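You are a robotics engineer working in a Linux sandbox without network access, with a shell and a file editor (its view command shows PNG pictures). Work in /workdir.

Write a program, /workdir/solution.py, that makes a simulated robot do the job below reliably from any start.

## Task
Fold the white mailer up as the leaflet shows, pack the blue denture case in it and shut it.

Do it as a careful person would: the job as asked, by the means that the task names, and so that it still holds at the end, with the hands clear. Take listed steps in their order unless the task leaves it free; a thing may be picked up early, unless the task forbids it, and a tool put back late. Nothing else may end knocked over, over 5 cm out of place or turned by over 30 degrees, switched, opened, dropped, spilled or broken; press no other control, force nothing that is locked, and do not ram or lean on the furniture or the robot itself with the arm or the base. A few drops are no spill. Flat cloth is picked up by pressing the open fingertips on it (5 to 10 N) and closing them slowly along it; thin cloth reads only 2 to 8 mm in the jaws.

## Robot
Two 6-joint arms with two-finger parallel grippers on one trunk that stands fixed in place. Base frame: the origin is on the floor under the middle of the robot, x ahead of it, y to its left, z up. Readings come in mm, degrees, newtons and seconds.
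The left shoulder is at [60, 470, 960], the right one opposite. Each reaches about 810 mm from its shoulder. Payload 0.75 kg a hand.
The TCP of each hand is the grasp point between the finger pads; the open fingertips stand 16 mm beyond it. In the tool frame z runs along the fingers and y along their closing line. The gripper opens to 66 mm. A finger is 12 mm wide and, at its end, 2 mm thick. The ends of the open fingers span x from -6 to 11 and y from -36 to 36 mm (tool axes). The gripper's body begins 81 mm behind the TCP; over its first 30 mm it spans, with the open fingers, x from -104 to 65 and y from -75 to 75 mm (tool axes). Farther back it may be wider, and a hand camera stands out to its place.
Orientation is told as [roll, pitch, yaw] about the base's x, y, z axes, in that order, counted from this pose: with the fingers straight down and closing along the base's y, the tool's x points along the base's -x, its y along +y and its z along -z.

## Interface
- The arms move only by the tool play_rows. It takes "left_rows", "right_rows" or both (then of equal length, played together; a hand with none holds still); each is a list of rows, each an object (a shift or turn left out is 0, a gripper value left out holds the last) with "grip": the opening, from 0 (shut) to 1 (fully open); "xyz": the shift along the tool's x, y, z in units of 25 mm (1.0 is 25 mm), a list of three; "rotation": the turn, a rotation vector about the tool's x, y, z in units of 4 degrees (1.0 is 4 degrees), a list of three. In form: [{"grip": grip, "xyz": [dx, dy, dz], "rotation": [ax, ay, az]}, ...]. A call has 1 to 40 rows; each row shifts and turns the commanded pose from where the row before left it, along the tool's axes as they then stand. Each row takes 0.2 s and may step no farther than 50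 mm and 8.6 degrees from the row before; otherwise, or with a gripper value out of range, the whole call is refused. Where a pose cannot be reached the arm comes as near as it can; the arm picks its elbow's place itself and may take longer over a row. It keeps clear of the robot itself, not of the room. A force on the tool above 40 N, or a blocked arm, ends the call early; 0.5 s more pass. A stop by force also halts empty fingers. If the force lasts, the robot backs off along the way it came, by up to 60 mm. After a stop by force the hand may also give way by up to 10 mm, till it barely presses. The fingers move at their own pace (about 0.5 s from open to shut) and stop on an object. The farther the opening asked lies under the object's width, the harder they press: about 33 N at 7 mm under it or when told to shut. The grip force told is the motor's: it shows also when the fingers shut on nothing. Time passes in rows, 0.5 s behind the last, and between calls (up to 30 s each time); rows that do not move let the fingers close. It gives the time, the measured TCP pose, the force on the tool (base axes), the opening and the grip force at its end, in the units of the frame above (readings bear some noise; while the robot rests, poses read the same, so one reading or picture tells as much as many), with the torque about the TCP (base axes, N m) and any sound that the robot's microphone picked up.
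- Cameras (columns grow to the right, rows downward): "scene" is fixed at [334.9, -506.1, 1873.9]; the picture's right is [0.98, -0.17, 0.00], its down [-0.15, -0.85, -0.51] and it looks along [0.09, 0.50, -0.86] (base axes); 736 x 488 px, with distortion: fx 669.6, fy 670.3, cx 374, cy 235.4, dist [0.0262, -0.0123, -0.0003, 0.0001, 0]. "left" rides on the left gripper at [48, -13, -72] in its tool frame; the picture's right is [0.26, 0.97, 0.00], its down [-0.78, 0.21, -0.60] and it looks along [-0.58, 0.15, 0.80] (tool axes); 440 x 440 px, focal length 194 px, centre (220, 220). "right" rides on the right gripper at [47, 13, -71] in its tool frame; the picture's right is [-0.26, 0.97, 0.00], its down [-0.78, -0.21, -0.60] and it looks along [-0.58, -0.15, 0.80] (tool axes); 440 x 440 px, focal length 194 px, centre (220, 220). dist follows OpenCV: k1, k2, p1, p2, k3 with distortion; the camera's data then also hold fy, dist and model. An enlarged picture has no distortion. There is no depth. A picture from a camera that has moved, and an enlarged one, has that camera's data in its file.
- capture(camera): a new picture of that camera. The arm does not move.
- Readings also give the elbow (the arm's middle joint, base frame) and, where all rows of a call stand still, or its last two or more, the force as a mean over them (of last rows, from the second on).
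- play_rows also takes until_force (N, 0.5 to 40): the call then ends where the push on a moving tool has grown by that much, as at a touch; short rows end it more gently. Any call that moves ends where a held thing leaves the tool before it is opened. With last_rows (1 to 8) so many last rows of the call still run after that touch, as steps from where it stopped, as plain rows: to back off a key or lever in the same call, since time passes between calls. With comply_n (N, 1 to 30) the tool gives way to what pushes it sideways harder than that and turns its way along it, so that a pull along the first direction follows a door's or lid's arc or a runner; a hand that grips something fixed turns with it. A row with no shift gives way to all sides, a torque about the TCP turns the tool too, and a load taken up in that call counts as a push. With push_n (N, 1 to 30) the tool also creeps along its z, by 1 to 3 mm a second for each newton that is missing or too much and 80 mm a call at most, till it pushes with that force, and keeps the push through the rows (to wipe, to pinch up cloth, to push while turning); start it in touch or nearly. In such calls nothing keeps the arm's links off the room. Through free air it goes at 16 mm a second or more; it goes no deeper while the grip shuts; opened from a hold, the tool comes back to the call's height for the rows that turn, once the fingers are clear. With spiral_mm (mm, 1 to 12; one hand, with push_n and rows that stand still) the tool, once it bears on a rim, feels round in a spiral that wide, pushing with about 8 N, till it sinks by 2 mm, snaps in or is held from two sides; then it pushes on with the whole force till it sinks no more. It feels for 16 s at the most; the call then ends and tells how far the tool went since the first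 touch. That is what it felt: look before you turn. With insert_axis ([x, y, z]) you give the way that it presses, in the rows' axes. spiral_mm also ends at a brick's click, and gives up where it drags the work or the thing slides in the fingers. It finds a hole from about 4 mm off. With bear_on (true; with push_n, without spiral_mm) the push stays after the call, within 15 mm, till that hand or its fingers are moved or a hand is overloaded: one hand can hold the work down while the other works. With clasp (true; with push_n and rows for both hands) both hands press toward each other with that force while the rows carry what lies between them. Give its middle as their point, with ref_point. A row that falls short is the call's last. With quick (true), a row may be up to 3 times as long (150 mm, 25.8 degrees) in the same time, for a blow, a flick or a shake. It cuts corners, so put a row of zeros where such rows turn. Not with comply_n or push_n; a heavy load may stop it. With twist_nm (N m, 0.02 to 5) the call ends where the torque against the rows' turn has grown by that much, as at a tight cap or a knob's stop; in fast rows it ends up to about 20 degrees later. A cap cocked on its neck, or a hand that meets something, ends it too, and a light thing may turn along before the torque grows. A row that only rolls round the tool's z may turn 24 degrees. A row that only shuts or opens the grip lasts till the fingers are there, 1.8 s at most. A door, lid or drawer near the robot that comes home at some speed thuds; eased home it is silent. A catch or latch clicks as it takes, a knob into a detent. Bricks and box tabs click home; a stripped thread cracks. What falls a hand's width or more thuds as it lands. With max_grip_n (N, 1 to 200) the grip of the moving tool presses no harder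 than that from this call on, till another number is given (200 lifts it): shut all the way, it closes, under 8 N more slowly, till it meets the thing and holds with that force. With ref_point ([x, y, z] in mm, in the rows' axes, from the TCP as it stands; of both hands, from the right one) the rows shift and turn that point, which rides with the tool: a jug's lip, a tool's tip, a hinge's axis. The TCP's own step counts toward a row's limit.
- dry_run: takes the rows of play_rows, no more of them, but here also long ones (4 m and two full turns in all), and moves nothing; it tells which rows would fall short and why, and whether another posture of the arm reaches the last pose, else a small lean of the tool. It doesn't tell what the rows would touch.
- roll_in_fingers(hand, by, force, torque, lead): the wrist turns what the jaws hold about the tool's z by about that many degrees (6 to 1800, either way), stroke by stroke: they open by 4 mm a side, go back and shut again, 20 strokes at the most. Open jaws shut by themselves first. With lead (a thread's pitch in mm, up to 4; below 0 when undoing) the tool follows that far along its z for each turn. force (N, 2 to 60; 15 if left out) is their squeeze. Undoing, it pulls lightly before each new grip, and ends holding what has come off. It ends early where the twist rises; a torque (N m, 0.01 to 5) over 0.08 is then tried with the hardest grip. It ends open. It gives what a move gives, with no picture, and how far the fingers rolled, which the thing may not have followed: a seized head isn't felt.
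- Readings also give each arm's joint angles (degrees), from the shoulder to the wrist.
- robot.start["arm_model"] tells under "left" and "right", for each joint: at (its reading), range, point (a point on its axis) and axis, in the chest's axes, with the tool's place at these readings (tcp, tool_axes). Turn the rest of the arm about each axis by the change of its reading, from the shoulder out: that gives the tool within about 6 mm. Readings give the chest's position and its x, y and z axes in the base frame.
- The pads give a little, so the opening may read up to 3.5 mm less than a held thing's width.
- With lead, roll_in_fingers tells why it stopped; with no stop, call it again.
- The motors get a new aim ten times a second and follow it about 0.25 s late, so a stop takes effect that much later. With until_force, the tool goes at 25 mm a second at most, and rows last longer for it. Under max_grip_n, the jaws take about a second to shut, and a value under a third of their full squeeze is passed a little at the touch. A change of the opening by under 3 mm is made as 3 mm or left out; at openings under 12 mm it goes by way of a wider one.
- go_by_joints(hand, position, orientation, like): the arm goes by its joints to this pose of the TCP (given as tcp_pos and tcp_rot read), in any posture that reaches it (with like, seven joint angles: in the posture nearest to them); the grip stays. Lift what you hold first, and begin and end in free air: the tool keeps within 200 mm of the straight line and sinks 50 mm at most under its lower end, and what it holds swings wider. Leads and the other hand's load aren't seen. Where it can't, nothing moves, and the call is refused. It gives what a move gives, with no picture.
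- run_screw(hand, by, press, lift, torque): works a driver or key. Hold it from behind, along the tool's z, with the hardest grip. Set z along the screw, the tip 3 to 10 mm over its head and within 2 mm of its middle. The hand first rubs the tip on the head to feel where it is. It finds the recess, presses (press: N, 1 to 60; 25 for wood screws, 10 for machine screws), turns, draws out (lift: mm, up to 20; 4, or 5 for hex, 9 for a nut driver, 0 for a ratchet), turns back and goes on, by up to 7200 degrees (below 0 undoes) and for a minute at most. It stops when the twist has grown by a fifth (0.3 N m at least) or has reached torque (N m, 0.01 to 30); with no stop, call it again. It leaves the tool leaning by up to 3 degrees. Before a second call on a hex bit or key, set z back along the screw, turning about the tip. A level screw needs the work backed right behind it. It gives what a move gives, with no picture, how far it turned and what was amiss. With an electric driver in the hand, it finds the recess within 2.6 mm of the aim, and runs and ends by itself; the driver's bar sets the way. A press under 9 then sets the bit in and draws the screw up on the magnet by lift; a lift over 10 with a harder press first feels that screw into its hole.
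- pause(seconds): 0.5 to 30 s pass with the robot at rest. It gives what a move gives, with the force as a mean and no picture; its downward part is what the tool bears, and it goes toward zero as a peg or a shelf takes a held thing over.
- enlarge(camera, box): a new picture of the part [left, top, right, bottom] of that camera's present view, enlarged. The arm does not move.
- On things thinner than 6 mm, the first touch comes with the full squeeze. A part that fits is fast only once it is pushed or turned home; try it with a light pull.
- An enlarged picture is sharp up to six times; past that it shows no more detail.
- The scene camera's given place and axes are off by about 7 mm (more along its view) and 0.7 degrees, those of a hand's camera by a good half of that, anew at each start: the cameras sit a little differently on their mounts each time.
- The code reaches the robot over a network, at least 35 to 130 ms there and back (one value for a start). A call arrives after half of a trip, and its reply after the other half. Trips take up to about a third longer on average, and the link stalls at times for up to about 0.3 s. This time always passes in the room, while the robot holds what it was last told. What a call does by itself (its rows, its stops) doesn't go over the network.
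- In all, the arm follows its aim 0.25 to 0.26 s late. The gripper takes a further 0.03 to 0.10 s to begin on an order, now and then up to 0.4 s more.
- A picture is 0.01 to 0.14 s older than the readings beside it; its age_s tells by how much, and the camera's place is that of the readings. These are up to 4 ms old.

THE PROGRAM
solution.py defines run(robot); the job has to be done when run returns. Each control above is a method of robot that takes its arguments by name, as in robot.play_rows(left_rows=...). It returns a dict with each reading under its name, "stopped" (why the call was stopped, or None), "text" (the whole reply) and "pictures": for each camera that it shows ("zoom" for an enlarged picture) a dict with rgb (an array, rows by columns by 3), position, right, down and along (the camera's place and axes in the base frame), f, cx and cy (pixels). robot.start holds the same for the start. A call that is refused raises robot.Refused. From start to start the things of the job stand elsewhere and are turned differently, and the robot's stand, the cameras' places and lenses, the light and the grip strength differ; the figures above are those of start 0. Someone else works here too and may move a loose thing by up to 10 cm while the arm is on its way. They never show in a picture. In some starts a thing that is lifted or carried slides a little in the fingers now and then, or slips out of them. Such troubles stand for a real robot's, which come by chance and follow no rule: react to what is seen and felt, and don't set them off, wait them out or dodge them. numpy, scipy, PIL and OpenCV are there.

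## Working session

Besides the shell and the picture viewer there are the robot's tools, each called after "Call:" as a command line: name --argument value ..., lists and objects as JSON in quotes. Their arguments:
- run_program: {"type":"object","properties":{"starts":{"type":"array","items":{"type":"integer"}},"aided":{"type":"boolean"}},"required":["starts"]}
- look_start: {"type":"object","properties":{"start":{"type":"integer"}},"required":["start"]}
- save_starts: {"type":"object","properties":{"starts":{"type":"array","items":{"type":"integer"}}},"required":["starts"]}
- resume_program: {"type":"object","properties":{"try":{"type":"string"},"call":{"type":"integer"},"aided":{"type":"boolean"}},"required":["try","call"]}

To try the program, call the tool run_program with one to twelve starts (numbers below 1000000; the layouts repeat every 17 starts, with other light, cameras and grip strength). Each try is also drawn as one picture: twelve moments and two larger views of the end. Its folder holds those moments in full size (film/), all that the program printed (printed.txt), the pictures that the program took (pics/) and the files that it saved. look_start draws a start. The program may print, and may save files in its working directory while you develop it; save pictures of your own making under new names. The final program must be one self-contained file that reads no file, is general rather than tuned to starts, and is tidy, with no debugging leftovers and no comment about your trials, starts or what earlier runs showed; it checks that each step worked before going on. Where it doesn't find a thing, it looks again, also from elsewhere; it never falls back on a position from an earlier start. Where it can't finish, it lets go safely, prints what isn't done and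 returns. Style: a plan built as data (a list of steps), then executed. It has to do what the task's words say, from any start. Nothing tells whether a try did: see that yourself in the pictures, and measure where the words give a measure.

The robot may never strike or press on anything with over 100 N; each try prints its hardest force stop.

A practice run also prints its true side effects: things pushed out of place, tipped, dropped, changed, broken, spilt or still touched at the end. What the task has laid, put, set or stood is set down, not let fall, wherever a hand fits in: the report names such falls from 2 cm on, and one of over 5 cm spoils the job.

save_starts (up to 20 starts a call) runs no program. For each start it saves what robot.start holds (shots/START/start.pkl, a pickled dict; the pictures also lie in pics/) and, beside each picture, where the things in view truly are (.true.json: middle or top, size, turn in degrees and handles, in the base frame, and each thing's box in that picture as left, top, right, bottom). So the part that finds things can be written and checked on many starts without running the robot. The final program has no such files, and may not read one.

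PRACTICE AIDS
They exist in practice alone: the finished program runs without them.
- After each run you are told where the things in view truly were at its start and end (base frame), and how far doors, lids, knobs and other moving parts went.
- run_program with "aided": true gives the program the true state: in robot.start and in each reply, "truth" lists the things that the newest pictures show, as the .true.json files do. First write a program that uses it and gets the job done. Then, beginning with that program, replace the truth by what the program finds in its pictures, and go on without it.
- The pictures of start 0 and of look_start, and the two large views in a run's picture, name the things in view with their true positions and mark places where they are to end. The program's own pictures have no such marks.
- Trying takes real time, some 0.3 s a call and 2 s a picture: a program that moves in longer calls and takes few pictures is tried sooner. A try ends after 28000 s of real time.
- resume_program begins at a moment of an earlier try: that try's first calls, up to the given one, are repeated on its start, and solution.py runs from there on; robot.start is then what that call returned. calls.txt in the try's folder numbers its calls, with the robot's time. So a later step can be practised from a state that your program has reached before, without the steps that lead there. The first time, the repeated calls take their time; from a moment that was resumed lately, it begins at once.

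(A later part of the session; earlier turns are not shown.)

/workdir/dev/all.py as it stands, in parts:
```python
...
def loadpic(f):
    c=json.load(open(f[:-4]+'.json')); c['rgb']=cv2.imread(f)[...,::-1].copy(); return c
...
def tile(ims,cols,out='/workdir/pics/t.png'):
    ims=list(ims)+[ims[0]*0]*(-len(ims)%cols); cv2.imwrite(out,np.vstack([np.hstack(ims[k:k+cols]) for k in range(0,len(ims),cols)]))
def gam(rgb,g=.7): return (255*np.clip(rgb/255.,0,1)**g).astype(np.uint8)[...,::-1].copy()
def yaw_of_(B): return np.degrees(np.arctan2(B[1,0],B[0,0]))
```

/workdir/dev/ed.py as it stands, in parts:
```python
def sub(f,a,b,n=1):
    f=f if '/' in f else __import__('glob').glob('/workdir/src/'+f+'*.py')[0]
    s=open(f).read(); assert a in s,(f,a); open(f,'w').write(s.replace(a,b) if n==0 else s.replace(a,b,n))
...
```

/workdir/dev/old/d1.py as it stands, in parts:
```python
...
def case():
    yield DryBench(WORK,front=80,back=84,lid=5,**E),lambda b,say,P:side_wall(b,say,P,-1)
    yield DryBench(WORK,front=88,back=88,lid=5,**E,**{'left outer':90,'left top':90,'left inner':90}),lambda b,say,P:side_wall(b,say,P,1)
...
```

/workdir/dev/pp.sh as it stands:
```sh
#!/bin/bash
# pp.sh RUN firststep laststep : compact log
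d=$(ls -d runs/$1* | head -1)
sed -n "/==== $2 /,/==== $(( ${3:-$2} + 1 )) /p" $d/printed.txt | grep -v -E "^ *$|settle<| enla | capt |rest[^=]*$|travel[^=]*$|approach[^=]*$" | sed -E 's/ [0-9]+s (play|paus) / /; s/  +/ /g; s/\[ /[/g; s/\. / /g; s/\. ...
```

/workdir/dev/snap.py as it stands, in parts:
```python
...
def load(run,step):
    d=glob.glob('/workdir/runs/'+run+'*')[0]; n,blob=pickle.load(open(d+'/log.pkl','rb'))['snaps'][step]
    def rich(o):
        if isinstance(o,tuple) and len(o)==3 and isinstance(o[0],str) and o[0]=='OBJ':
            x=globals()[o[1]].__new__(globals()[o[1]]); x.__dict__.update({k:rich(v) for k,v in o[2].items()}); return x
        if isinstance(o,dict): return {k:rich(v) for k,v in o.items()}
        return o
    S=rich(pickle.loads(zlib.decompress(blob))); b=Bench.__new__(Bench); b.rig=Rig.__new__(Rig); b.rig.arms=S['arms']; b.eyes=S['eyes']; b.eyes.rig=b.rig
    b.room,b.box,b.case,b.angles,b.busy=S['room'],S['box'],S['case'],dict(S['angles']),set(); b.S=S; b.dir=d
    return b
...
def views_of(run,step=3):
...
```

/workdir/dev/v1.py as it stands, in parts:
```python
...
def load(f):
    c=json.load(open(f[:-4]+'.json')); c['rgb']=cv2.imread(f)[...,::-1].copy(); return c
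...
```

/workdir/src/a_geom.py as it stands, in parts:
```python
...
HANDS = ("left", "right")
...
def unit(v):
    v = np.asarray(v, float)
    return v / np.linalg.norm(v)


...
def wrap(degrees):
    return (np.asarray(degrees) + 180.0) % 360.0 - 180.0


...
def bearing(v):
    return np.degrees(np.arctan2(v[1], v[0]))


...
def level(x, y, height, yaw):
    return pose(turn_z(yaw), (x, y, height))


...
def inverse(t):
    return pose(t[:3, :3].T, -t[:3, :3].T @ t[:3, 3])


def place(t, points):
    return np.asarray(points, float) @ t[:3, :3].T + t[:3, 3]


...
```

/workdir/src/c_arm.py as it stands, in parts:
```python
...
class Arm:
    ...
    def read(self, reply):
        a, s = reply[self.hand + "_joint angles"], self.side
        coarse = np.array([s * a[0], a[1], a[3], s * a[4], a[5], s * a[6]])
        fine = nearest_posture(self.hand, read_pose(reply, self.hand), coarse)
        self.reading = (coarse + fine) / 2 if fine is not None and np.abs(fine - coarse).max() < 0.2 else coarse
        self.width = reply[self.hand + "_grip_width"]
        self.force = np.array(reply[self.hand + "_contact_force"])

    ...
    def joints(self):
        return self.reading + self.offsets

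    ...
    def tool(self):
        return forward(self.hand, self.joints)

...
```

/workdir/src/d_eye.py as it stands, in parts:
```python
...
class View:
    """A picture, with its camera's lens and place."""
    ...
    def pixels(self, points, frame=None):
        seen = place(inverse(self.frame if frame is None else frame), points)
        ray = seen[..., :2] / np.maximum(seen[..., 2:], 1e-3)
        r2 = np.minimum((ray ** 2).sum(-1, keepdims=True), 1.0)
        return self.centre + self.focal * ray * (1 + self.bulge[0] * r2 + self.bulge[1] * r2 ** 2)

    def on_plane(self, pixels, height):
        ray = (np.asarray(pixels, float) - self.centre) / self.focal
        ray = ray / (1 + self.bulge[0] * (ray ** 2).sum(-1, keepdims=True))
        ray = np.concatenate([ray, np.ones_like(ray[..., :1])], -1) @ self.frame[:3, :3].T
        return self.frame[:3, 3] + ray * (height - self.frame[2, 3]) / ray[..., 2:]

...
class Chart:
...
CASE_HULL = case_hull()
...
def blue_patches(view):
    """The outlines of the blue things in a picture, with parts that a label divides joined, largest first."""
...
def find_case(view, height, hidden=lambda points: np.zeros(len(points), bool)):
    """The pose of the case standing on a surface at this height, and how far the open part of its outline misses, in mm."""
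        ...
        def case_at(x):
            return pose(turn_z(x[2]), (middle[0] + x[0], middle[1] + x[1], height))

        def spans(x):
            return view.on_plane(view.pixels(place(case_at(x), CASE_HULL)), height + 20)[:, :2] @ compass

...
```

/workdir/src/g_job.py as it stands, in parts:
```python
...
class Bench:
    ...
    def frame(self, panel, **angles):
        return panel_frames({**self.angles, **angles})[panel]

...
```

```bash
cd /workdir && dev/pp.sh 066_start46 15 16 | tail -75
```

```text
[518] carry<carry_to r:e[1.9 -1.1 -0 ] F[6 -6 0] w2 front=90 M=(389,96,742,-77,0)
[519] ungrip<carry_to r:e[0.3 -0.9 -0.4] F[1 -2 1] w24 M=(389,97,742,-77,0)
[520] withdraw<ungrip r:e[-0.5 -0.5 1.1] F[-4 5 -1] w24 
 track err [0.2 -0.2] 0.9 {} q0.47 0.6
 case err [1 -1.2] 3
[528] press<slide_case r:e[-0.2 -1.3 -0 ] F[0 -2 10] w38 
[529] follow<slide_case r:e[-0.1 -2.4 -0 ] F[-3 6 5] w38 C=(549,-29,754,111,0)
[530] follow<slide_case r:e[0.6 -0.3 -0.3] F[-2 6 4] w38 C=(533,-47,754,110,0)
[531] follow<slide_case r:e[0.5 0.5 -0.1] F[-3 5 3] w38 C=(517,-65,754,109,0)
[532] follow<slide_case r:e[2 0.8 -0.2] F[-2 5 4] w38 C=(500,-84,754,110,0)
[533] follow<slide_case r:e[1.6 0.2 0 ] F[-2 5 4] w38 C=(481,-101,754,109,0)
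[534] follow<slide_case r:e[0.2 0.7 0.1] F[-2 5 5] w38 C=(464,-117,754,110,0)
[535] follow<slide_case r:e[0.6 -0.3 -0.2] F[-1 4 6] w38 C=(463,-118,754,109,0)
[536] withdraw<unpress r:e[-4.2 2.8 3.8] F[-1 3 -2] w38 
 track err [0.2 -0.1] 0.8 {} q0.47 0.6
 case err [0.9 -1.7] 1
 -- act 9 set the mailer between the hands
 track err [0.1 -0.1] 0.8 {} q0.44 0.6
[545] grip<carry_to r:e[-0 0.4 -1.1] F[5 -6 -0] w26 
[546] grip<carry_to r:e[-1.7 1.1 -0.7] F[4 -2 1] w2 M=(390,98,742,-77,0)
 track err [0.1 -0.4] 0.9 {} q0.46 0.6
[548] carry<carry_to r:e[-4.8 0.8 -0.7] F[-3 2 3] w2 M=(391,51,742,-81,0)
[549] ungrip<carry_to r:e[-3.1 0.1 -1.2] F[-1 2 1] w24 M=(391,50,742,-81,0)
[550] withdraw<ungrip r:e[-5 -0.8 1.6] F[-4 3 -2] w24 
 track err [-0.5 -0.4] 0.5 {} q0.47 0.7
 -- act 15 pack the case
 case err [0.7 -1.9] 1
[556] take_case<pack_case r:e[2.8 1.6 -0.3] F[-1 1 2] w66 
 case err [1.2 -2.1] 1
[561] take_case<pack_case r:e[-0.3 -0.9 0.3] F[3 -3 2] w66 
[562] take_case<pack_case r:e[-2.4 0.9 0.7] F[1 -1 1] w55 C=(463,-115,754,110,0)
[563] pack_case r:e[-4.7 1.1 1.1] F[-4 4 -2] w55 C=(421,-110,823,100,0)
 track err [-0.7 -0.4] 0.5 {} q0.47 0.5
[566] pack_case r:e[4.2 -2.1 0.8] F[5 -4 0] w55 C=(385,45,787,99,15)
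[568] set_case_down<pack_case r:e[-5.2 -0.2 5.9] F[6 -5 6] w55 C=(391,56,763,99,8)
[569] set_case_down<pack_case r:e[-4.8 -1 5.5] F[2 -1 -1] w66 C=(390,56,757,99,0)
[570] withdraw<pack_case r:e[-5.2 1.5 -0.9] F[-5 3 -1] w66 
 track err [-0.5 -0.3] 0.7 {} q0.48 0.5
 case err [1.9 -0.4] 5
==== 16 turn the case along the box at call 574
 -- act 16 turn the case along the box
 track err [-0.6 -0.2] 0.5 {} q0.47 0.6
[577] approach<turn_case l:e[14.1 -4.4 13.6] F[2 -1 8] back=90 lfe=90 front=92 rfe=90 M=(419,37,742,-83,0) C=(417,43,757,98,0)
turn the case along the box: something is in the left hand's way
[578] attempt<let_go l:e[2.5 1.8 0.2] F[-0 -1 -2] w11 li=85 lfe=89 front=90 rt=94 rfe=89 M=(418,45,743,-81,1) C=(418,50,758,102,1)
[579] withdraw<attempt l:e[-1.7 -0.3 -8.1] F[-1 0 -4] w12 M=(374,44,836,-81,2) C=(374,50,852,101,2)
[580] rest<attempt lt=94 M=(345,336,984,60,50) C=(312,312,987,-126,50)
[581] 1028s go_b jump<attempt M=(343,337,984,61,50) C=(310,313,988,-126,50)
[583] 1030s go_b jump<attempt 
turn the case along the box: the mailer is not to be seen
[587] rest<attempt M=(344,337,985,61,51) C=(311,313,989,-126,51)
[588] 1035s go_b jump<attempt M=(344,336,986,61,51) C=(312,312,990,-126,51)
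[589] rest<attempt M=(345,336,986,61,51)
[590] 1037s go_b jump<attempt M=(345,336,987,61,51)
turn the case along the box: the mailer is not to be seen
[594] rest<attempt C=(313,312,991,-125,52)
[595] 1042s go_b jump<attempt M=(345,337,987,61,51) C=(313,313,990,-125,51)
[597] 1044s go_b jump<attempt M=(345,337,986,61,51)
turn the case along the box: the mailer is not to be seen
[601] rest<attempt M=(345,337,985,61,52) C=(312,313,989,-125,52)
[602] 1050s go_b jump<attempt M=(344,337,985,61,51) C=(311,313,989,-125,51)
[604] 1051s go_b jump<attempt M=(344,337,986,61,51)
turn the case along the box: the mailer is not to be seen
[608] rest<attempt M=(345,336,987,61,52) C=(312,312,990,-125,52)
[609] 1057s go_b jump<attempt M=(345,335,986,61,52) C=(313,311,990,-125,52)
[611] 1058s go_b jump<attempt M=(346,335,986,61,52) C=(313,311,989,-125,52)
turn the case along the box: the mailer is not to be seen
[615] rest<attempt C=(313,311,988,-125,52)
[616] 1064s go_b jump<attempt M=(347,336,985,61,52) C=(314,312,988,-125,52)
[618] 1066s go_b jump<attempt M=(347,336,986,61,52) C=(314,312,989,-125,52)
turn the case along the box: the mailer is not to be seen
[622] rest<attempt M=(348,336,986,61,53)
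[623] 1071s go_b jump<attempt M=(347,336,986,61,53) C=(314,312,989,-125,53)
[625] 1073s go_b jump<attempt 
0@0 1@2 2@54 3@57 4@75(4,4) 5@122 6@154 7@181 8@218 9@243 10@256 11@307 12@356 13@412 14@464 15@507(15,9,15) 16@574 FAILED turn the case along the box: the mailer is not to be seen | calls 625 t 1073 
```

```bash
cd /workdir && dev/pp.sh 066_start39 15 15 | head -70; dev/pp.sh 066_start39 3 3 | head -30
```

```text
==== 15 pack the case at call 498
 case err [0.3 0.6] 1
 -- act 15 pack the case
 case seen False
pack the case: the case is not where it was
[504] 935s go_b jump<attempt 
[506] 939s go_b jump<attempt 
 track err [-0.4 -0.8] 0.3 {} q0.45 0.6
 case err [0.3 0.6] 1
 -- act 15 pack the case
 case seen False
pack the case: the case is not where it was
[513] 948s go_b jump<attempt 
[515] 953s go_b jump<attempt 
 track err [-0.4 -0.6] 0.4 {} q0.45 0.6
 case err [0.3 0.6] 1
 -- act 15 pack the case
 track err [-0.4 -0.5] 0.3 {} q0.46 0.7
[525] grip<carry_to l:e[-0.5 1.1 0.3] F[-3 -2 1] w26 
[526] grip<carry_to l:e[0 1.4 0.6] F[-3 -2 1] w2 M=(407,63,742,-77,1)
 track err [-0.1 -0.9] -0.1 {} q0.45 0.7
[528] carry<carry_to l:e[2.4 0.1 0.3] F[3 0 5] w2 M=(394,109,742,-77,0)
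[529] ungrip<carry_to l:e[0.5 -0.2 -1.1] F[2 1 1] w24 M=(394,109,741,-77,0)
[530] withdraw<ungrip l:e[2.1 -0.8 1.7] F[1 0 -2] w24 
 track err [-0.4 -0.5] 0.6 {} q0.45 0.6
 case seen False
pack the case: the case is not where it was
[536] 985s go_b jump<attempt 
[538] 990s go_b jump<attempt 
 track err [-0.4 -0.6] 0.6 {} q0.45 0.7
 case err [0.3 0.6] 1
 -- act 9 set the mailer between the hands
 track err [-0.4 -0.2] 0.6 {} q0.45 0.6
[547] grip<carry_to l:e[0.5 0.8 -0 ] F[-3 -0 2] w27 
[548] grip<carry_to l:e[0.8 0.6 -0.5] F[-3 -0 2] w2 M=(394,109,742,-77,0)
 track err [0.3 -0.5] 0.5 {} q0.44 0.6
[550] carry<carry_to l:e[0.3 -0.2 -0.4] F[-2 -1 1] w2 M=(398,61,742,-80,0)
[551] ungrip<carry_to l:e[0.9 -0.3 -0.1] F[-4 -1 1] w24 M=(398,61,741,-80,0)
[552] withdraw<ungrip l:e[2.2 -1.1 -1.7] F[0 -1 -1] w24 
 track err [-0 0.1] -0.1 {} q0.45 0.5
 -- act 15 pack the case
 case seen False
pack the case: the case is not where it was
[558] 1020s go_b jump<attempt 
[560] 1025s go_b jump<attempt 
 track err [0.1 0.1] -0.1 {} q0.45 0.5
 case err [0.3 0.7] 1
 -- act 15 pack the case
 case seen False
pack the case: the case is not where it was
[567] 1034s go_b jump<attempt 
[569] 1038s go_b jump<attempt 
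 track err [-0 0.1] -0.1 {} q0.45 0.6
 case err [0.3 0.6] 1
 -- act 15 pack the case
 case seen False
pack the case: the case is not where it was
[576] 1047s go_b jump<attempt 
[578] 1051s go_b jump<attempt 
 track err [0.1 0.1] -0.1 {} q0.46 0.5
 case err [0.3 0.6] 1
 -- act 15 pack the case
 case seen False
pack the case: the case is not where it was
[585] 1060s go_b jump<attempt 
[587] 1065s go_b jump<attempt 
 track err [-0 0.1] -0.1 {} q0.45 0.5
 case err [0.3 0.6] 1
 -- act 15 pack the case
 case seen False
==== 3 slide the case out of the way at call 60
 track err [0.3 -0.2] -0.1 {} q0.54 0.6
 -- act 3 slide the case out of the way
 case err [-0.6 0.7] 1
[67] press<slide_case l:e[-1.3 -1.2 -1.8] F[-5 -3 11] w38 
[68] follow<slide_case l:e[2.9 -12.3 -2.3] F[-7 -2 10] w38 C=(574,1,754,111,0)
[69] follow<slide_case l:e[0.2 -4.6 -2.3] F[-7 -1 10] w38 C=(576,-18,754,113,0)
[70] follow<slide_case l:e[0.8 -5.4 -2.1] F[-6 -1 8] w38 C=(575,-19,754,113,0)
[71] withdraw<unpress l:e[3.1 -0 2.1] F[6 3 -1] w38 C=(576,-19,754,113,0)
 track err [0.3 -0.2] -0.1 {} q0.54 0.6
 case err [-1 1.7] 0
==== 4 slide the mailer to the bench's edge at call 75
```

```bash
cd /workdir && grep -n -A14 "==== 16 " runs/066_start46/printed.txt | cut -c1-220; ls runs/066_start46/pics | grep png | sed -n '/^55/,/^58/p' | tr '\n' ' '; cat dev/moved.py; cat dev/mont.py; ls runs/066_start39/pics | grep png | tail -30 | tr '\n' ' '
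```

```text
673:==== 16 turn the case along the box at call 574
674-  -- act 16 turn the case along the box
675-[575] 1012s play travel<approach 
676-[576] 1012s enla near<track 
677-    track err [-0.6 -0.2] 0.5 {} q0.47 0.6
678-[577] 1015s play approach<turn_case l:e[14.1 -4.4 13.6] F[ 2. -1.  8.] w0 back=90 lfe=90 front=92 rfe=90 M=(419,37,742,-83,0) C=(417,43,757,98,0)
679-turn the case along the box: something is in the left hand's way
680-[578] 1020s play attempt<let_go l:e[2.5 1.8 0.2] F[-0. -1. -2.] w11 li=85 lfe=89 front=90 rt=94 rfe=89 M=(418,45,743,-81,1) C=(418,50,758,102,1)
681-[579] 1022s play withdraw<attempt l:e[-1.7 -0.3 -8.1] F[-1.  0. -4.] w12 M=(374,44,836,-81,2) C=(374,50,852,101,2)
682-[580] 1027s play rest<attempt lt=94 M=(345,336,984,60,50) C=(312,312,987,-126,50)
683-[581] 1028s go_b jump<attempt M=(343,337,984,61,50) C=(310,313,988,-126,50)
684-[582] 1029s play rest<attempt 
685-[583] 1030s go_b jump<attempt 
686-[584] 1030s enla near<track 
687-[585] 1030s enla track<look M=(343,337,985,61,50) C=(311,313,988,-126,50)
555_zoom.png 556_scene.png 557_zoom.png 559_zoom.png 565_zoom.png 570_zoom.png 572_right.png 586_zoom.png import sys,re,glob
for d in sorted(sum((glob.glob('/workdir/runs/'+a+'*') for a in sys.argv[1:]),[])):
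    last={}; out=[]
    for l in open(d+'/printed.txt'):
        m=re.match(r'\[(\d+)\] (\d+)s (\w+) (\S*)',l)
        if not m: continue
        for k in 'MC':
            g=re.search(r' '+k+r'=\(([-\d,]+)\)',l)
            if g:
                v=[int(x) for x in g.group(1).split(',')]
                if k in last and (m.group(3) in('capt','enla','go_b') or re.match('travel|rest|calib|locate|approach|settle|dev_cal',m.group(4))) and 'pack_case' not in m.group(4) and (abs(v[0]-last[k][0])+abs(v[1]-last[k][1])>5): out.append(f'{m.group(1)}@{m.group(2)}s {m.group(4)} {k}{last[k][:4]}->{v[:4]}'.replace(', ',','))
                last[k]=v
    print(d.split('/')[-1],*out,sep=' | ')
import sys,glob
from PIL import Image,ImageDraw
def mont(fs,cols=3,h=440,g=0.7,out='/workdir/pics/t.png'):
    ims=[]
    for f in fs:
        im=Image.open(f).convert('RGB'); im=im.resize((int(im.width*h/im.height),h),Image.LANCZOS).point(lambda v:int(255*(v/255)**g))
        ImageDraw.Draw(im).text((3,3),f.split('/')[-1],fill=(255,255,0)); ims.append(im)
    rows=[ims[i:i+cols] for i in range(0,len(ims),cols)]
    W=Image.new('RGB',(max(sum(i.width for i in r) for r in rows),h*len(rows)))
    for j,r in enumerate(rows):
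        x=0
        for im in r: W.paste(im,(x,j*h)); x+=im.width
    W.save(out)
if __name__=='__main__':
    mont(sys.argv[3:],int(sys.argv[1]),int(sys.argv[2]))
565_zoom.png 572_zoom.png 577_zoom.png 579_right.png 584_zoom.png 585_scene.png 586_zoom.png 588_zoom.png 594_zoom.png 599_zoom.png 601_right.png 606_zoom.png 607_scene.png 608_zoom.png 610_right.png 615_zoom.png 616_scene.png 617_zoom.png 619_right.png 624_zoom.png 625_scene.png 626_zoom.png 628_right.png 633_zoom.png 634_scene.png 635_zoom.png 637_right.png 642_zoom.png 643_scene.png 644_zoom.png 
```

```bash
cd /workdir && sed -n 195,260p src/d_eye.py; cat dev/all.py; for s in 35 36 41 45; do grep -A8 "==== 16 " runs/066_start$s/printed.txt | grep -E "approach|track" | cut -c1-200; done
```

```text
CASE_WIDTH, CASE_LENGTH, CASE_HEIGHT = 56.0, 80.0, 28.0


def case_hull(corner=14.0):
    ring = np.radians(np.arange(0.0, 360.0, 15.0) + 7.5)
    ring = np.stack([np.cos(ring), np.sin(ring)], 1)
    middles = np.sign(ring) * (CASE_WIDTH / 2 - corner, CASE_LENGTH / 2 - corner)
    return np.vstack([np.c_[middles + (corner - inset) * ring, np.full(len(ring), z)]
                      for inset, z in ((2.5, 0.5), (0.0, 4.0), (0.0, CASE_HEIGHT - 4.0), (3.0, CASE_HEIGHT))])


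CASE_HULL = case_hull()


def blueness(rgb):
    rgb = cv2.GaussianBlur(rgb, (0, 0), 0.7)
    return (rgb[..., 2] - rgb[..., 0]) / (rgb.sum(2) / 1.5 + 20)


def blue_patches(view):
    """The outlines of the blue things in a picture, with parts that a label divides joined, largest first."""
    blue = blueness(view.rgb)
    plain = np.median(blue)
    mask = (blue > plain + max(0.16, 0.45 * (np.percentile(blue, 99.9) - plain))).astype(np.uint8)
    mask = cv2.medianBlur(mask, 3)
    reach = int(np.sqrt(mask.sum()) * 0.5) | 1
    count, labels = cv2.connectedComponents(cv2.dilate(mask, np.ones((reach, reach), np.uint8)))
    patches = [np.argwhere((labels == k) & (mask > 0))[:, ::-1] for k in range(1, count)]
    return sorted((p for p in patches if len(p) > 40), key=len, reverse=True)


def find_case(view, height, hidden=lambda points: np.zeros(len(points), bool)):
    """The pose of the case standing on a surface at this height, and how far the open part of its outline misses, in mm."""
    compass = np.radians(np.arange(0.0, 360.0, 7.5))
    compass = np.stack([np.cos(compass), np.sin(compass)])
    best = (None, np.inf)
    for patch in blue_patches(view)[:3]:
        outline = cv2.convexHull(patch.astype(np.int32))[:, 0]
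        extent = (view.on_plane(outline, height + 20)[:, :2] @ compass).max(0)
        middle = view.on_plane(patch.mean(0), height + 22)
        pixel = np.linalg.norm(view.on_plane(patch.mean(0) + (0.7, 0.7), height + 22) - middle)

        def case_at(x):
            return pose(turn_z(x[2]), (middle[0] + x[0], middle[1] + x[1], height))

        def spans(x):
            return view.on_plane(view.pixels(place(case_at(x), CASE_HULL)), height + 20)[:, :2] @ compass

        def misses(x):
            return spans(x).max(0) - extent - 0.3 * pixel

        x = min((np.array([0.0, 0.0, yaw]) for yaw in range(-90, 90, 6)), key=lambda x: np.std(misses(x)))
        for noise in (6.0, 3.0, 1.5, 1.0):
            shown = ~hidden(place(case_at(x), CASE_HULL))[spans(x).argmax(0)]
            x, left = fit_lines(misses, x, np.array([50.0, 50.0, 900.0]), shown, noise)
        in_shade = 4.0 * (CASE_HULL[spans(x).argmax(0), 2] < CASE_HEIGHT / 2)
        left = np.abs(left - np.clip(left, 0.0, in_shade))
        if shown.mean() > 0.4 and np.percentile(left[shown], 85) < best[1]:
            best = (case_at(x), np.percentile(left[shown], 85))
    return best
import glob,sys,pickle,json,time
for f in sorted(glob.glob('/workdir/src/[a-y]*.py')): exec(compile(open(f).read(),f,'exec'))
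np.set_printoptions(precision=1,suppress=True,linewidth=200)
def loadpic(f):
    c=json.load(open(f[:-4]+'.json')); c['rgb']=cv2.imread(f)[...,::-1].copy(); return c
def shot_truth(i):
    T={}
    for f in glob.glob(f'/workdir/shots/{i}/pics/*.true.json'):
        for t in json.load(open(f))['things']: T[t['name']]=t
    return T
def shot_view(i): return View(pickle.load(open(f'/workdir/shots/{i}/start.pkl','rb'))['pictures']['scene'])
def tile(ims,cols,out='/workdir/pics/t.png'):
    ims=list(ims)+[ims[0]*0]*(-len(ims)%cols); cv2.imwrite(out,np.vstack([np.hstack(ims[k:k+cols]) for k in range(0,len(ims),cols)]))
def gam(rgb,g=.7): return (255*np.clip(rgb/255.,0,1)**g).astype(np.uint8)[...,::-1].copy()
def yaw_of_(B): return np.degrees(np.arctan2(B[1,0],B[0,0]))
[484] 927s play travel<approach 
[485] 927s enla near<track 
    track err [0.8 0.3] -0.4 {} q0.45 0.6
[486] 930s play approach<turn_case l:e[-2.4  0.7  1.9] F[-5. -1.  2.] w0 
[487] 931s play settle<approach l:e[ 0.3  0.5 -0.3] F[-5. -1.  1.] w0 
[547] 988s play travel<approach 
[548] 988s enla near<track 
    track err [ 0.2 -0.9] 0.7 {} q0.46 0.5
[549] 990s play approach<turn_case l:e[-1.6  0.1 -0.1] F[-4. -2.  1.] w0 
[550] 991s play settle<approach l:e[ 0.6 -0.3 -0.7] F[-4. -0.  0.] w0 
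[511] 911s play travel<approach 
[512] 911s enla near<track 
    track err [ 0.7 -0.7] -0.1 {} q0.46 0.6
[513] 913s play approach<turn_case l:e[-0.7  0.8  1.6] F[-4. -1.  2.] w0 
[514] 914s play settle<approach l:e[ 0.4 -0.1 -0.4] F[-5. -1.  2.] w0 
[522] 967s play travel<approach 
[523] 967s enla near<track 
    track err [ 0.9 -0.2] -0.2 {} q0.45 0.6
[524] 969s play approach<turn_case l:e[0.3 0.2 1.2] F[-5. -2.  2.] w0 
[525] 970s play settle<approach l:e[2.1 1.  1.1] F[1. 1. 1.] w0 
[526] 971s play settle<approach l:e[-0.2 -0.2 -0.2] F[ 6.  2. -2.] w0 
```

```bash
cd /workdir && python3 dev/mont.py 3 440 runs/066_start39/pics/{579_right,601_right,637_right}.png; ls runs/066_start46/film; python3 dev/moved.py 066 062 061; python3 - <<'P'
import pickle
D=pickle.load(open('/workdir/runs/066_start46/log.pkl','rb'))
for e in D['log']:
    if e['n'] in (575,576,577):
        r=e['reply']; print(e['n'],r['time_s'],len(e['kw'].get('left_rows',[])),r.get('left_tcp_pos'),[ (t['centre'],t['yaw']) for t in r.get('truth',[]) if t['name']=='white mailer'])
P
```

```text
00_0s.png
01_49s.png
02_84s.png
03_133s.png
04_195s.png
05_277s.png
06_401s.png
07_558s.png
08_690s.png
09_853s.png
10_950s.png
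11_1073s.png
061_start0 | 374@708s travel<get_under_side M[398,52,771,-79]->[393,51,770,-79] | 557@1015s settle<set_case_down C[398,61,799,-75]->[392,60,784,-75]
061_start1
061_start2
061_start4
061_start5
061_start6 | 580@1060s approach<turn_case M[396,62,742,-80]->[405,62,741,-82] | 580@1060s approach<turn_case C[398,62,757,99]->[407,61,757,97] | 594@1097s rest<attempt M[397,67,838,-89]->[311,347,1005,69] | 594@1097s rest<attempt C[401,66,853,90]->[295,351,1013,-112]
061_start7 | 564@1035s approach<turn_case M[393,56,741,-80]->[412,49,741,-79] | 564@1035s approach<turn_case C[377,62,757,-1]->[396,55,757,0] | 566@1037s settle<approach M[413,49,741,-79]->[419,48,741,-79] | 566@1037s settle<approach C[396,55,757,0]->[401,54,757,0] | 590@1076s approach<turn_case M[396,52,741,-81]->[400,50,741,-79] | 597@1090s rest<attempt M[470,42,831,-68]->[323,470,957,-13] | 597@1090s rest<attempt C[468,37,847,-10]->[292,460,960,57] | 598@1091s rest<attempt M[323,470,957,-13]->[252,772,1,-104] | 598@1091s rest<attempt C[292,460,960,57]->[255,408,38,27] | 599@1091s near<track C[255,408,38,27]->[230,421,24,8] | 600@1091s track<look C[230,421,24,8]->[213,437,14,6]
061_start9
062_start18
062_start19
062_start22
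062_start23 | 743@1300s rest<attempt M[472,11,836,-68]->[329,465,974,4] | 743@1300s rest<attempt C[436,28,831,-150]->[301,437,967,-76] | 744@1301s jump<attempt M[329,465,974,4]->[274,582,508,38] | 744@1301s jump<attempt C[301,437,967,-76]->[257,592,475,-133] | 745@1302s rest<attempt M[274,582,508,38]->[362,546,1,-49] | 745@1302s rest<attempt C[257,592,475,-133]->[376,519,17,-139]
062_start24 | 489@925s approach<press C[651,-92,754,-106]->[615,-56,754,-105] | 490@926s settle<approach C[615,-56,754,-105]->[607,-48,754,-105]
062_start27
062_start28
062_start29
062_start30
062_start33
066_start35
066_start36
066_start39 | 191@368s travel<raise_back M[381,95,814,-44]->[376,87,801,-44]
066_start41
066_start45
066_start46 | 567@994s settle<set_case_down C[385,45,787,99]->[387,51,785,99] | 577@1015s approach<turn_case M[391,50,742,-81]->[419,37,742,-83] | 577@1015s approach<turn_case C[390,56,757,99]->[417,43,757,98] | 580@1027s rest<attempt M[374,44,836,-81]->[345,336,984,60] | 580@1027s rest<attempt C[374,50,852,101]->[312,312,987,-126]
066_start49
575 1012.5 21 [279.2, 52.6, 842.1] [([391.0, 50.0, 742.0], -81.0)]Traceback (most recent call last):
  File "<stdin>", line 5, in <module>
KeyError: 'time_s'
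```

View /workdir/pics/t.png

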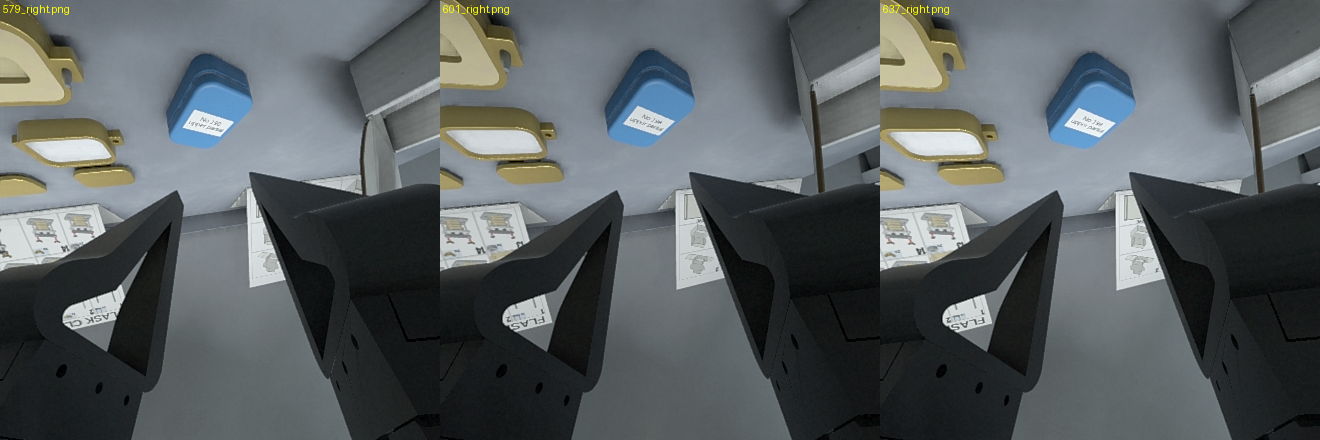

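```bash
cd /workdir && cat > dev/t50.py <<'P'
exec(open('/workdir/dev/snap.py').read())
b,V,S=views_of('066_start39',15)
D=pickle.load(open(b.dir+'/log.pkl','rb'))
fs=[f for f in sorted(glob.glob(b.dir+'/pics/*.png')) if '/000_' not in f]; k=0; ims=[]
for e in D['log']:
    if e['name'] in('capture','enlarge'):
        f=fs[k]; k+=1; cam=e['kw']['camera']
        if cam in HANDS and e['n']>498:
            a=copy.copy(b.rig.arms[cam]); a.read(last); v=View(loadpic(f)); v.frame=a.tool@b.eyes.mounts[cam]
            c,m=find_case(v,b.box[2,3]); print(e['n'],f[-14:],m,None if c is None else (c[:3,3],yaw_of_(c)),b.case[:3,3],[len(p) for p in blue_patches(v)])
            im=gam(v.rgb)
            for p in blue_patches(v)[:1]: im[p[:,1],p[:,0]]=(0,0,255)
            if c is not None:
                for p in v.pixels(place(c,CASE_HULL)): cv2.circle(im,tuple(int(x) for x in p),1,(0,255,0),-1)
            ims.append(im)
    if 'left_joint angles' in e['reply']: last=e['reply']
tile(ims[:3],3)
P
OMP_NUM_THREADS=1 python3 dev/t50.py
```

```text
502 /547_right.png 3.916985359220845 (array([586. ,  -8.4, 740.6]), np.float64(-64.05003813227242)) [578.  -13.2 740.5] [5207]
511 /556_right.png 3.67784223455444 (array([585.7,  -8.6, 740.6]), np.float64(-64.13106417342381)) [578.  -13.2 740.5] [5125]
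534 /579_right.png 3.3756943709433047 (array([586.2,  -8.8, 740.6]), np.float64(-65.24141340607078)) [578.  -13.2 740.5] [4901]
556 /601_right.png 4.196773118058367 (array([586.7,  -7.4, 740.6]), np.float64(-63.78030151281315)) [578.  -13.2 740.5] [5092]
565 /610_right.png 4.544628131167403 (array([586.9,  -7.5, 740.6]), np.float64(-64.24225420123263)) [578.  -13.2 740.5] [5073]
574 /619_right.png 3.592674009456392 (array([585.6,  -8.4, 740.6]), np.float64(-64.36867710754034)) [578.  -13.2 740.5] [5031]
583 /628_right.png 3.8282423212480037 (array([586. ,  -8.5, 740.6]), np.float64(-64.33942448832727)) [578.  -13.2 740.5] [5126]
592 /637_right.png 3.8753935973074474 (array([585.8,  -8.9, 740.6]), np.float64(-64.90535665911095)) [578.  -13.2 740.5] [4996]
```

View /workdir/pics/t.png

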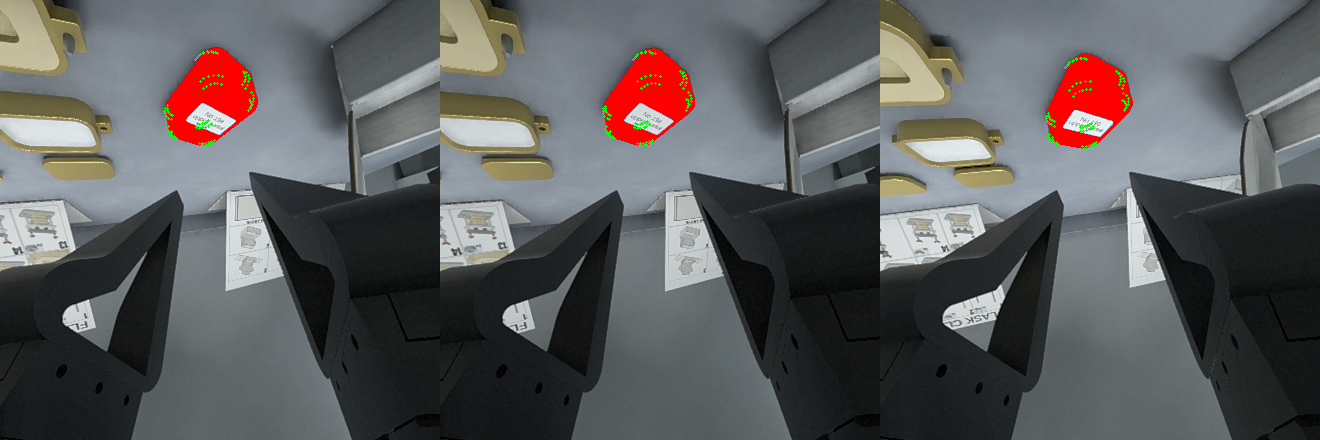

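```bash
cd /workdir && cat > dev/t51.py <<'P'
exec(open('/workdir/dev/snap.py').read())
import re
ims=[]
for d in sorted(sum((glob.glob('/workdir/runs/'+a+'*') for a in sys.argv[1:]),[])):
    D=pickle.load(open(d+'/log.pkl','rb')); run=d.split('/')[-1]
    if 6 not in D['snaps']: continue
    fs=[f for f in sorted(glob.glob(d+'/pics/*.png')) if '/000_' not in f]; k=0; case=None
    for e in D['log']:
        for t in e['reply'].get('truth',[]):
            if t['name']=='blue denture case': case=t
        if e['name'] in('capture','enlarge'):
            f=fs[k]; k+=1; cam=e['kw']['camera']
            if cam in HANDS and 'confirm_case' in e['where'] or cam in HANDS and 'hand_view<confirm' in e['where']:
                step=max(s for s,(n,_) in D['snaps'].items() if n<e['n'])
                b=load(run+'/',step) if 0 else None
                n,blob=D['snaps'][step]; b=load(run,step)
                a=copy.copy(b.rig.arms[cam]); a.read(last); v=View(loadpic(f)); v.frame=a.tool@b.eyes.mounts[cam]
                T=b.S['G']@level(*case['centre'][:2],740,case['yaw'])
                c,m=find_case(v,b.box[2,3]); E=inverse(T)@c if c is not None else np.eye(4)*99
                ray=T[:3,3]+(0,0,20)-v.frame[:3,3]
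                print(run,step,e['n'],cam,e['where'][-22:],f'miss {m:.1f} err',E[:2,3],round(float(wrap(2*bearing(E[:,0]))/2)),'dist',round(np.linalg.norm(ray)),'elev',round(np.degrees(np.arcsin(-unit(ray)[2]))),'q',a.joints.round())
                if run=='066_start39' and step==15 and len(ims)<2:
                    px=v.pixels(place(T,CASE_HULL)); m0=px.mean(0).astype(int)-70; im=cv2.resize(gam(v.rgb)[m0[1]:m0[1]+140,m0[0]:m0[0]+140],None,fx=4,fy=4,interpolation=cv2.INTER_CUBIC)
                    for at,col in((T,(0,255,0)),(c,(0,0,255))):
                        for p in (v.pixels(place(at,CASE_HULL))-m0+.5)*4: cv2.circle(im,tuple(int(x) for x in p),2,col,-1)
                    ims.append(im)
        if 'left_joint angles' in e['reply']: last=e['reply']
if ims: tile(ims,2)
P
sed -i "s#d=glob.glob('/workdir/runs/'+run+'\*')\[0\]#d=sorted(glob.glob('/workdir/runs/'+run+'*'))[0]#" dev/snap.py; OMP_NUM_THREADS=1 python3 dev/t51.py 066 062
```

```text
062_start18 15 480 right hand_view<confirm_case miss 1.0 err [ 1.8 -0.3] -1 dist 155 elev 50 q [ 40.  57.  46. -34.  63.  72.]
062_start18 15 497 right hand_view<confirm_case miss 0.4 err [ 1.5 -0.5] 0 dist 175 elev 87 q [  36.   55.   47.  -18.   60. -135.]
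062_start19 15 487 right hand_view<confirm_case miss 0.6 err [-2.9  1.8] 1 dist 204 elev 37 q [ 32.  42.  74.  49.  37. -73.]
062_start19 15 519 right hand_view<confirm_case miss 0.4 err [-0.1  1.8] -1 dist 172 elev 84 q [  46.   29.   94.  -19.   35. -139.]
062_start22 3 62 left hand_view<confirm_case miss 1.2 err [-0.6  2.2] 1 dist 210 elev 36 q [-42.  34.  90.  28.  14. -33.]
062_start22 15 512 right hand_view<confirm_case miss 2.7 err [ 1.5 -0.8] 2 dist 209 elev 38 q [ 33.  38.  82.  45.  26. -61.]
062_start22 15 540 right hand_view<confirm_case miss 1.8 err [ 0.1 -1.5] -1 dist 159 elev 52 q [ 45.  35.  86. -30.  30.  48.]
062_start22 15 556 right hand_view<confirm_case miss 1.6 err [0.9 0.9] 0 dist 181 elev 86 q [  40.   38.   78.  -14.   42. -150.]
062_start23 3 62 right hand_view<confirm_case miss 0.7 err [1.4 2.2] -1 dist 205 elev 38 q [ 56.  40.  78. -50.  35.  74.]
062_start23 15 503 right hand_view<confirm_case miss 0.8 err [-1.7  2.4] 0 dist 205 elev 47 q [ 35.  43.  67.  15.  39. -26.]
062_start23 15 521 right hand_view<confirm_case miss 0.3 err [-1.8  0.9] 0 dist 170 elev 84 q [  38.   38.   80.  -11.   39. -157.]
062_start24 15 488 right hand_view<confirm_case miss 0.8 err [ 1.5 -1.4] 1 dist 203 elev 38 q [ 25.  39.  81.  46.  25. -61.]
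062_start24 15 503 right hand_view<confirm_case miss 1.0 err [-0.2 -1.3] 1 dist 204 elev 37 q [ 30.  37.  85.  50.  24. -66.]
062_start24 15 518 right hand_view<confirm_case miss 0.2 err [-0.1 -0.3] 0 dist 170 elev 86 q [  41.   58.   42.  -21.   66. -122.]
062_start27 3 61 right hand_view<confirm_case miss 1.7 err [ 0.6 -1.2] 0 dist 215 elev 58 q [38. 36. 72. -9. 52. 23.]
062_start27 15 486 right hand_view<confirm_case miss 0.5 err [0.1 1.4] -1 dist 178 elev 85 q [  35.   44.   66.  -13.   47. -149.]
062_start28 3 63 left hand_view<confirm_case miss 1.7 err [-1.2 -0.6] 2 dist 198 elev 37 q [-34.  39.  81. -13.  16.  17.]
062_start28 15 496 right hand_view<confirm_case miss 2.1 err [ 0.6 -0.9] 2 dist 200 elev 38 q [ 30.  41.  77.  48.  33. -69.]
062_start28 15 511 right hand_view<confirm_case miss 0.6 err [ 1.2 -0.9] -1 dist 166 elev 85 q [  39.   51.   54.  -14.   54. -145.]
062_start29 3 61 left hand_view<confirm_case miss 2.4 err [-3.8 -0.3] 1 dist 200 elev 39 q [-22.  28. 100. -62.  38.  98.]
062_start29 15 507 right hand_view<confirm_case miss 1.2 err [-0.2  0. ] 3 dist 213 elev 38 q [ 33.  39.  80.  49.  32. -71.]
062_start29 15 541 right hand_view<confirm_case miss 0.6 err [ 0.6 -1.6] 0 dist 177 elev 86 q [  47.   30.   94.  -19.   35. -141.]
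062_start30 3 63 right hand_view<confirm_case miss 3.3 err [-0.2 -3.1] 4 dist 204 elev 39 q [ 51.  40.  78. -40.  25.  54.]
062_start30 3 72 right hand_view<confirm_case miss 2.3 err [-1.1 -1.7] 2 dist 202 elev 39 q [ 51.  40.  78. -40.  25.  53.]
062_start30 15 504 right hand_view<confirm_case miss 2.8 err [ 5.6 -0.8] -1 dist 201 elev 40 q [ 32.  41.  77.  48.  33. -69.]
062_start30 15 534 right hand_view<confirm_case miss 2.1 err [ 3.5 -3.1] -1 dist 210 elev 59 q [43. 22. 95.  1. 40. -2.]
062_start30 15 546 right hand_view<confirm_case miss 1.0 err [ 0.8 -1.9] 1 dist 173 elev 86 q [  51.   34.   86.  -28.   49. -107.]
062_start33 3 61 left hand_view<confirm_case miss 1.6 err [-0.4  1.9] 2 dist 208 elev 37 q [-57.  28. 101.  65.  29. -91.]
062_start33 15 499 right hand_view<confirm_case miss 1.4 err [-1.7  0.1] 3 dist 195 elev 39 q [ 32.  44.  70.  47.  39. -72.]
062_start33 15 531 right hand_view<confirm_case miss 0.7 err [-0.8  1.3] 1 dist 166 elev 87 q [  48.   33.   88.  -23.   42. -126.]
066_start35 15 447 right hand_view<confirm_case miss 0.9 err [ 0.8 -0.9] 0 dist 147 elev 53 q [ 39.  58.  44. -33.  64.  71.]
066_start35 15 451 right hand_view<confirm_case miss 0.9 err [ 1.8 -0.9] 0 dist 112 elev 39 q [ 39.  61.  46. -36.  60.  76.]
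066_start35 15 464 right hand_view<confirm_case miss 0.5 err [ 1.7 -1. ] -1 dist 171 elev 87 q [  35.   53.   49.  -17.   58. -138.]
066_start35 15 468 right hand_view<confirm_case miss 0.7 err [ 2.3 -1.6] 0 dist 122 elev 86 q [  35.   58.   51.  -19.   53. -134.]
066_start36 15 494 right hand_view<confirm_case miss 1.1 err [0.1 1.2] 3 dist 201 elev 39 q [ 32.  42.  74.  49.  36. -72.]
066_start36 15 528 right hand_view<confirm_case miss 0.6 err [ 1.7 -0.1] 1 dist 173 elev 87 q [  45.   28.   96.  -19.   34. -141.]
066_start36 15 531 right hand_view<confirm_case miss 0.2 err [1.8 0.1] 1 dist 122 elev 86 q [  45.   34.   97.  -23.   28. -135.]
066_start39 3 63 left hand_view<confirm_case miss 1.4 err [-0.6  0.7] 1 dist 210 elev 37 q [-28.  39.  81. -51.  34.  75.]
066_start39 15 502 right hand_view<confirm_case miss 3.9 err [ 2.7 -3.4] 6 dist 206 elev 39 q [ 28.  46.  67.  48.  45. -76.]
066_start39 15 511 right hand_view<confirm_case miss 3.7 err [ 2.6 -3.1] 6 dist 207 elev 39 q [ 28.  45.  67.  48.  45. -75.]
066_start39 15 534 right hand_view<confirm_case miss 3.4 err [ 2.2 -3.4] 4 dist 208 elev 38 q [ 32.  40.  77.  48.  32. -68.]
066_start39 15 556 right hand_view<confirm_case miss 4.2 err [ 3.3 -4.5] 6 dist 206 elev 39 q [ 30.  43.  72.  48.  39. -73.]
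066_start39 15 565 right hand_view<confirm_case miss 4.5 err [ 3.2 -4.6] 5 dist 205 elev 38 q [ 30.  43.  72.  48.  39. -73.]
066_start39 15 574 right hand_view<confirm_case miss 3.6 err [ 2.7 -3.1] 5 dist 206 elev 38 q [ 30.  43.  73.  48.  39. -73.]
066_start39 15 583 right hand_view<confirm_case miss 3.8 err [ 2.6 -3.4] 5 dist 206 elev 39 q [ 30.  43.  72.  48.  39. -73.]
066_start39 15 592 right hand_view<confirm_case miss 3.9 err [ 2.2 -3.1] 5 dist 207 elev 38 q [ 30.  43.  72.  48.  39. -73.]
066_start41 15 477 right hand_view<confirm_case miss 0.6 err [ 2.4 -0.9] 1 dist 205 elev 39 q [ 25.  39.  80.  44.  26. -59.]
066_start41 15 491 right hand_view<confirm_case miss 0.3 err [-0.   0.6] 1 dist 172 elev 87 q [  38.   59.   39.  -22.   68. -121.]
066_start41 15 494 right hand_view<confirm_case miss 0.3 err [-0.5  0.3] 1 dist 122 elev 85 q [  38.   62.   42.  -22.   62. -119.]
066_start45 3 63 left hand_view<confirm_case miss 1.6 err [ 1.  -0.8] 2 dist 202 elev 38 q [-34.  38.  81. -14.  16.  17.]
066_start45 15 488 right hand_view<confirm_case miss 2.0 err [-0.5 -0.2] 2 dist 207 elev 38 q [ 31.  39.  79.  46.  28. -64.]
066_start45 15 503 right hand_view<confirm_case miss 0.7 err [-0.8  0.4] -1 dist 174 elev 85 q [  38.   49.   57.   -9.   50. -160.]
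066_start45 15 507 right hand_view<confirm_case miss 0.9 err [-0.8  0.2] 0 dist 124 elev 84 q [  38.   54.   57.  -10.   45. -159.]
066_start46 3 60 left hand_view<confirm_case miss 1.8 err [-3.2 -0.4] 1 dist 198 elev 39 q [-22.  29. 100. -63.  39.  99.]
066_start46 15 524 right hand_view<confirm_case miss 1.9 err [ 1.  -1.2] 3 dist 195 elev 38 q [ 32.  40.  80.  50.  32. -72.]
066_start46 15 555 right hand_view<confirm_case miss 0.5 err [ 0.7 -1.9] 1 dist 163 elev 84 q [  46.   30.   94.  -18.   35. -142.]
066_start46 15 560 right hand_view<confirm_case miss 0.5 err [ 1.2 -2.1] 1 dist 116 elev 84 q [  46.   36.   95.  -22.   29. -136.]
```

View /workdir/pics/t.png

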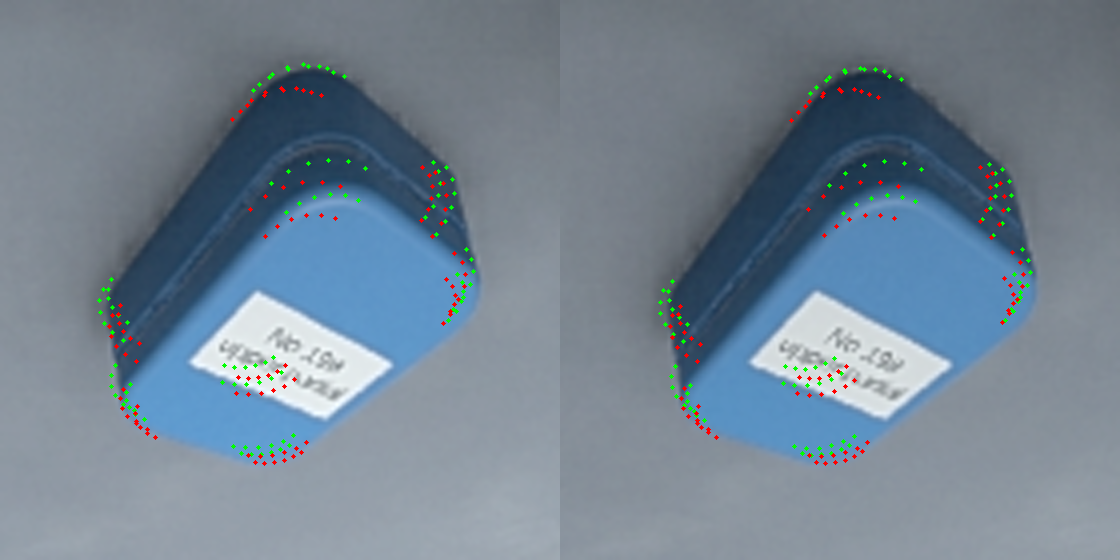

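```bash
cd /workdir && cat dev/ed.py dev/t48.py; cp -r src /tmp/src_before; python3 - <<'P'
exec(open('dev/ed.py').read())
sub('d',"""        outline = cv2.convexHull(patch.astype(np.int32))[:, 0]
        extent = (view.on_plane(outline, height + 20)[:, :2] @ compass).max(0)
        middle = view.on_plane(patch.mean(0), height + 22)
        pixel = np.linalg.norm(view.on_plane(patch.mean(0) + (0.7, 0.7), height + 22) - middle)
""","""        extent, middle = (patch @ compass).max(0), view.on_plane(patch.mean(0), height + 22)
        pixel = place(inverse(view.frame), middle)[2] / view.focal[0]
""")
sub('d',"""            return view.on_plane(view.pixels(place(case_at(x), CASE_HULL)), height + 20)[:, :2] @ compass""","""            return view.pixels(place(case_at(x), CASE_HULL)) @ compass""")
sub('d',"""            return spans(x).max(0) - extent - 0.3 * pixel""","""            return pixel * (spans(x).max(0) - extent)""")
P
OMP_NUM_THREADS=1 python3 dev/t51.py 066 062 | awk '{print $1,$2,$3,$7,$8,$9,$10,$11,$12,$13,$14,$15,$16,$17}' | cut -c1-70 | column -c 200
```

```text
def sub(f,a,b,n=1):
    f=f if '/' in f else __import__('glob').glob('/workdir/src/'+f+'*.py')[0]
    s=open(f).read(); assert a in s,(f,a); open(f,'w').write(s.replace(a,b) if n==0 else s.replace(a,b,n))
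def cut(f,a,b,new):
    f=f if '/' in f else __import__('glob').glob('/workdir/src/'+f+'*.py')[0]
    s=open(f).read(); i=s.index(a); j=s.index(b,i+1) if b else len(s); open(f,'w').write(s[:i]+new+s[j:])
exec(open('/workdir/dev/snap.py').read())
# collect the scene close-ups taken while the case is in the box, with truth
import os
out=[]
for d in sorted(glob.glob('/workdir/runs/06[0-9]_*')):
    D=pickle.load(open(d+'/log.pkl','rb')); fs=[f for f in sorted(glob.glob(d+'/pics/*.png')) if '/000_' not in f]
    caps=[e for e in D['log'] if e['name'] in('capture','enlarge')]
    if len(fs)!=len(caps): print(d,'mismatch',len(fs),len(caps)); continue
    file={e['n']:f for e,f in zip(caps,fs)}; last=None
    for L in D['looks']:
        c=L['case']
        if L['busy'] or not c or not L['true'] or not L['got'] or L['true'][1]['lid']>20 or c['centre'][2]<755.5 or c['centre'][2]>760: continue
        key=tuple(np.round([*c['centre'],c['yaw'],L['true'][1]['left wing']/10,L['true'][1]['right wing']/10]))
        if key==last: continue
        last=key; e=[x for x in caps if x['n']==L['n']][0]; T={t['name']:t for x in D['log'][:L['n']] for t in x['reply'].get('truth',[])}
        m=T['white mailer']; rel=inverse(level(*m['centre'][:2],740,m['yaw']))@level(*c['centre'][:2],740+CARD,c['yaw'])
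        out.append(dict(run=d.split('/')[-1],n=L['n'],file=file[L['n']],frame=L['frame'],box=L['got'][0],angles=L['got'][1],rel=rel))
pickle.dump(out,open('/workdir/dev/inbox.pkl','wb')); print(len(out))bash: column: command not found
```

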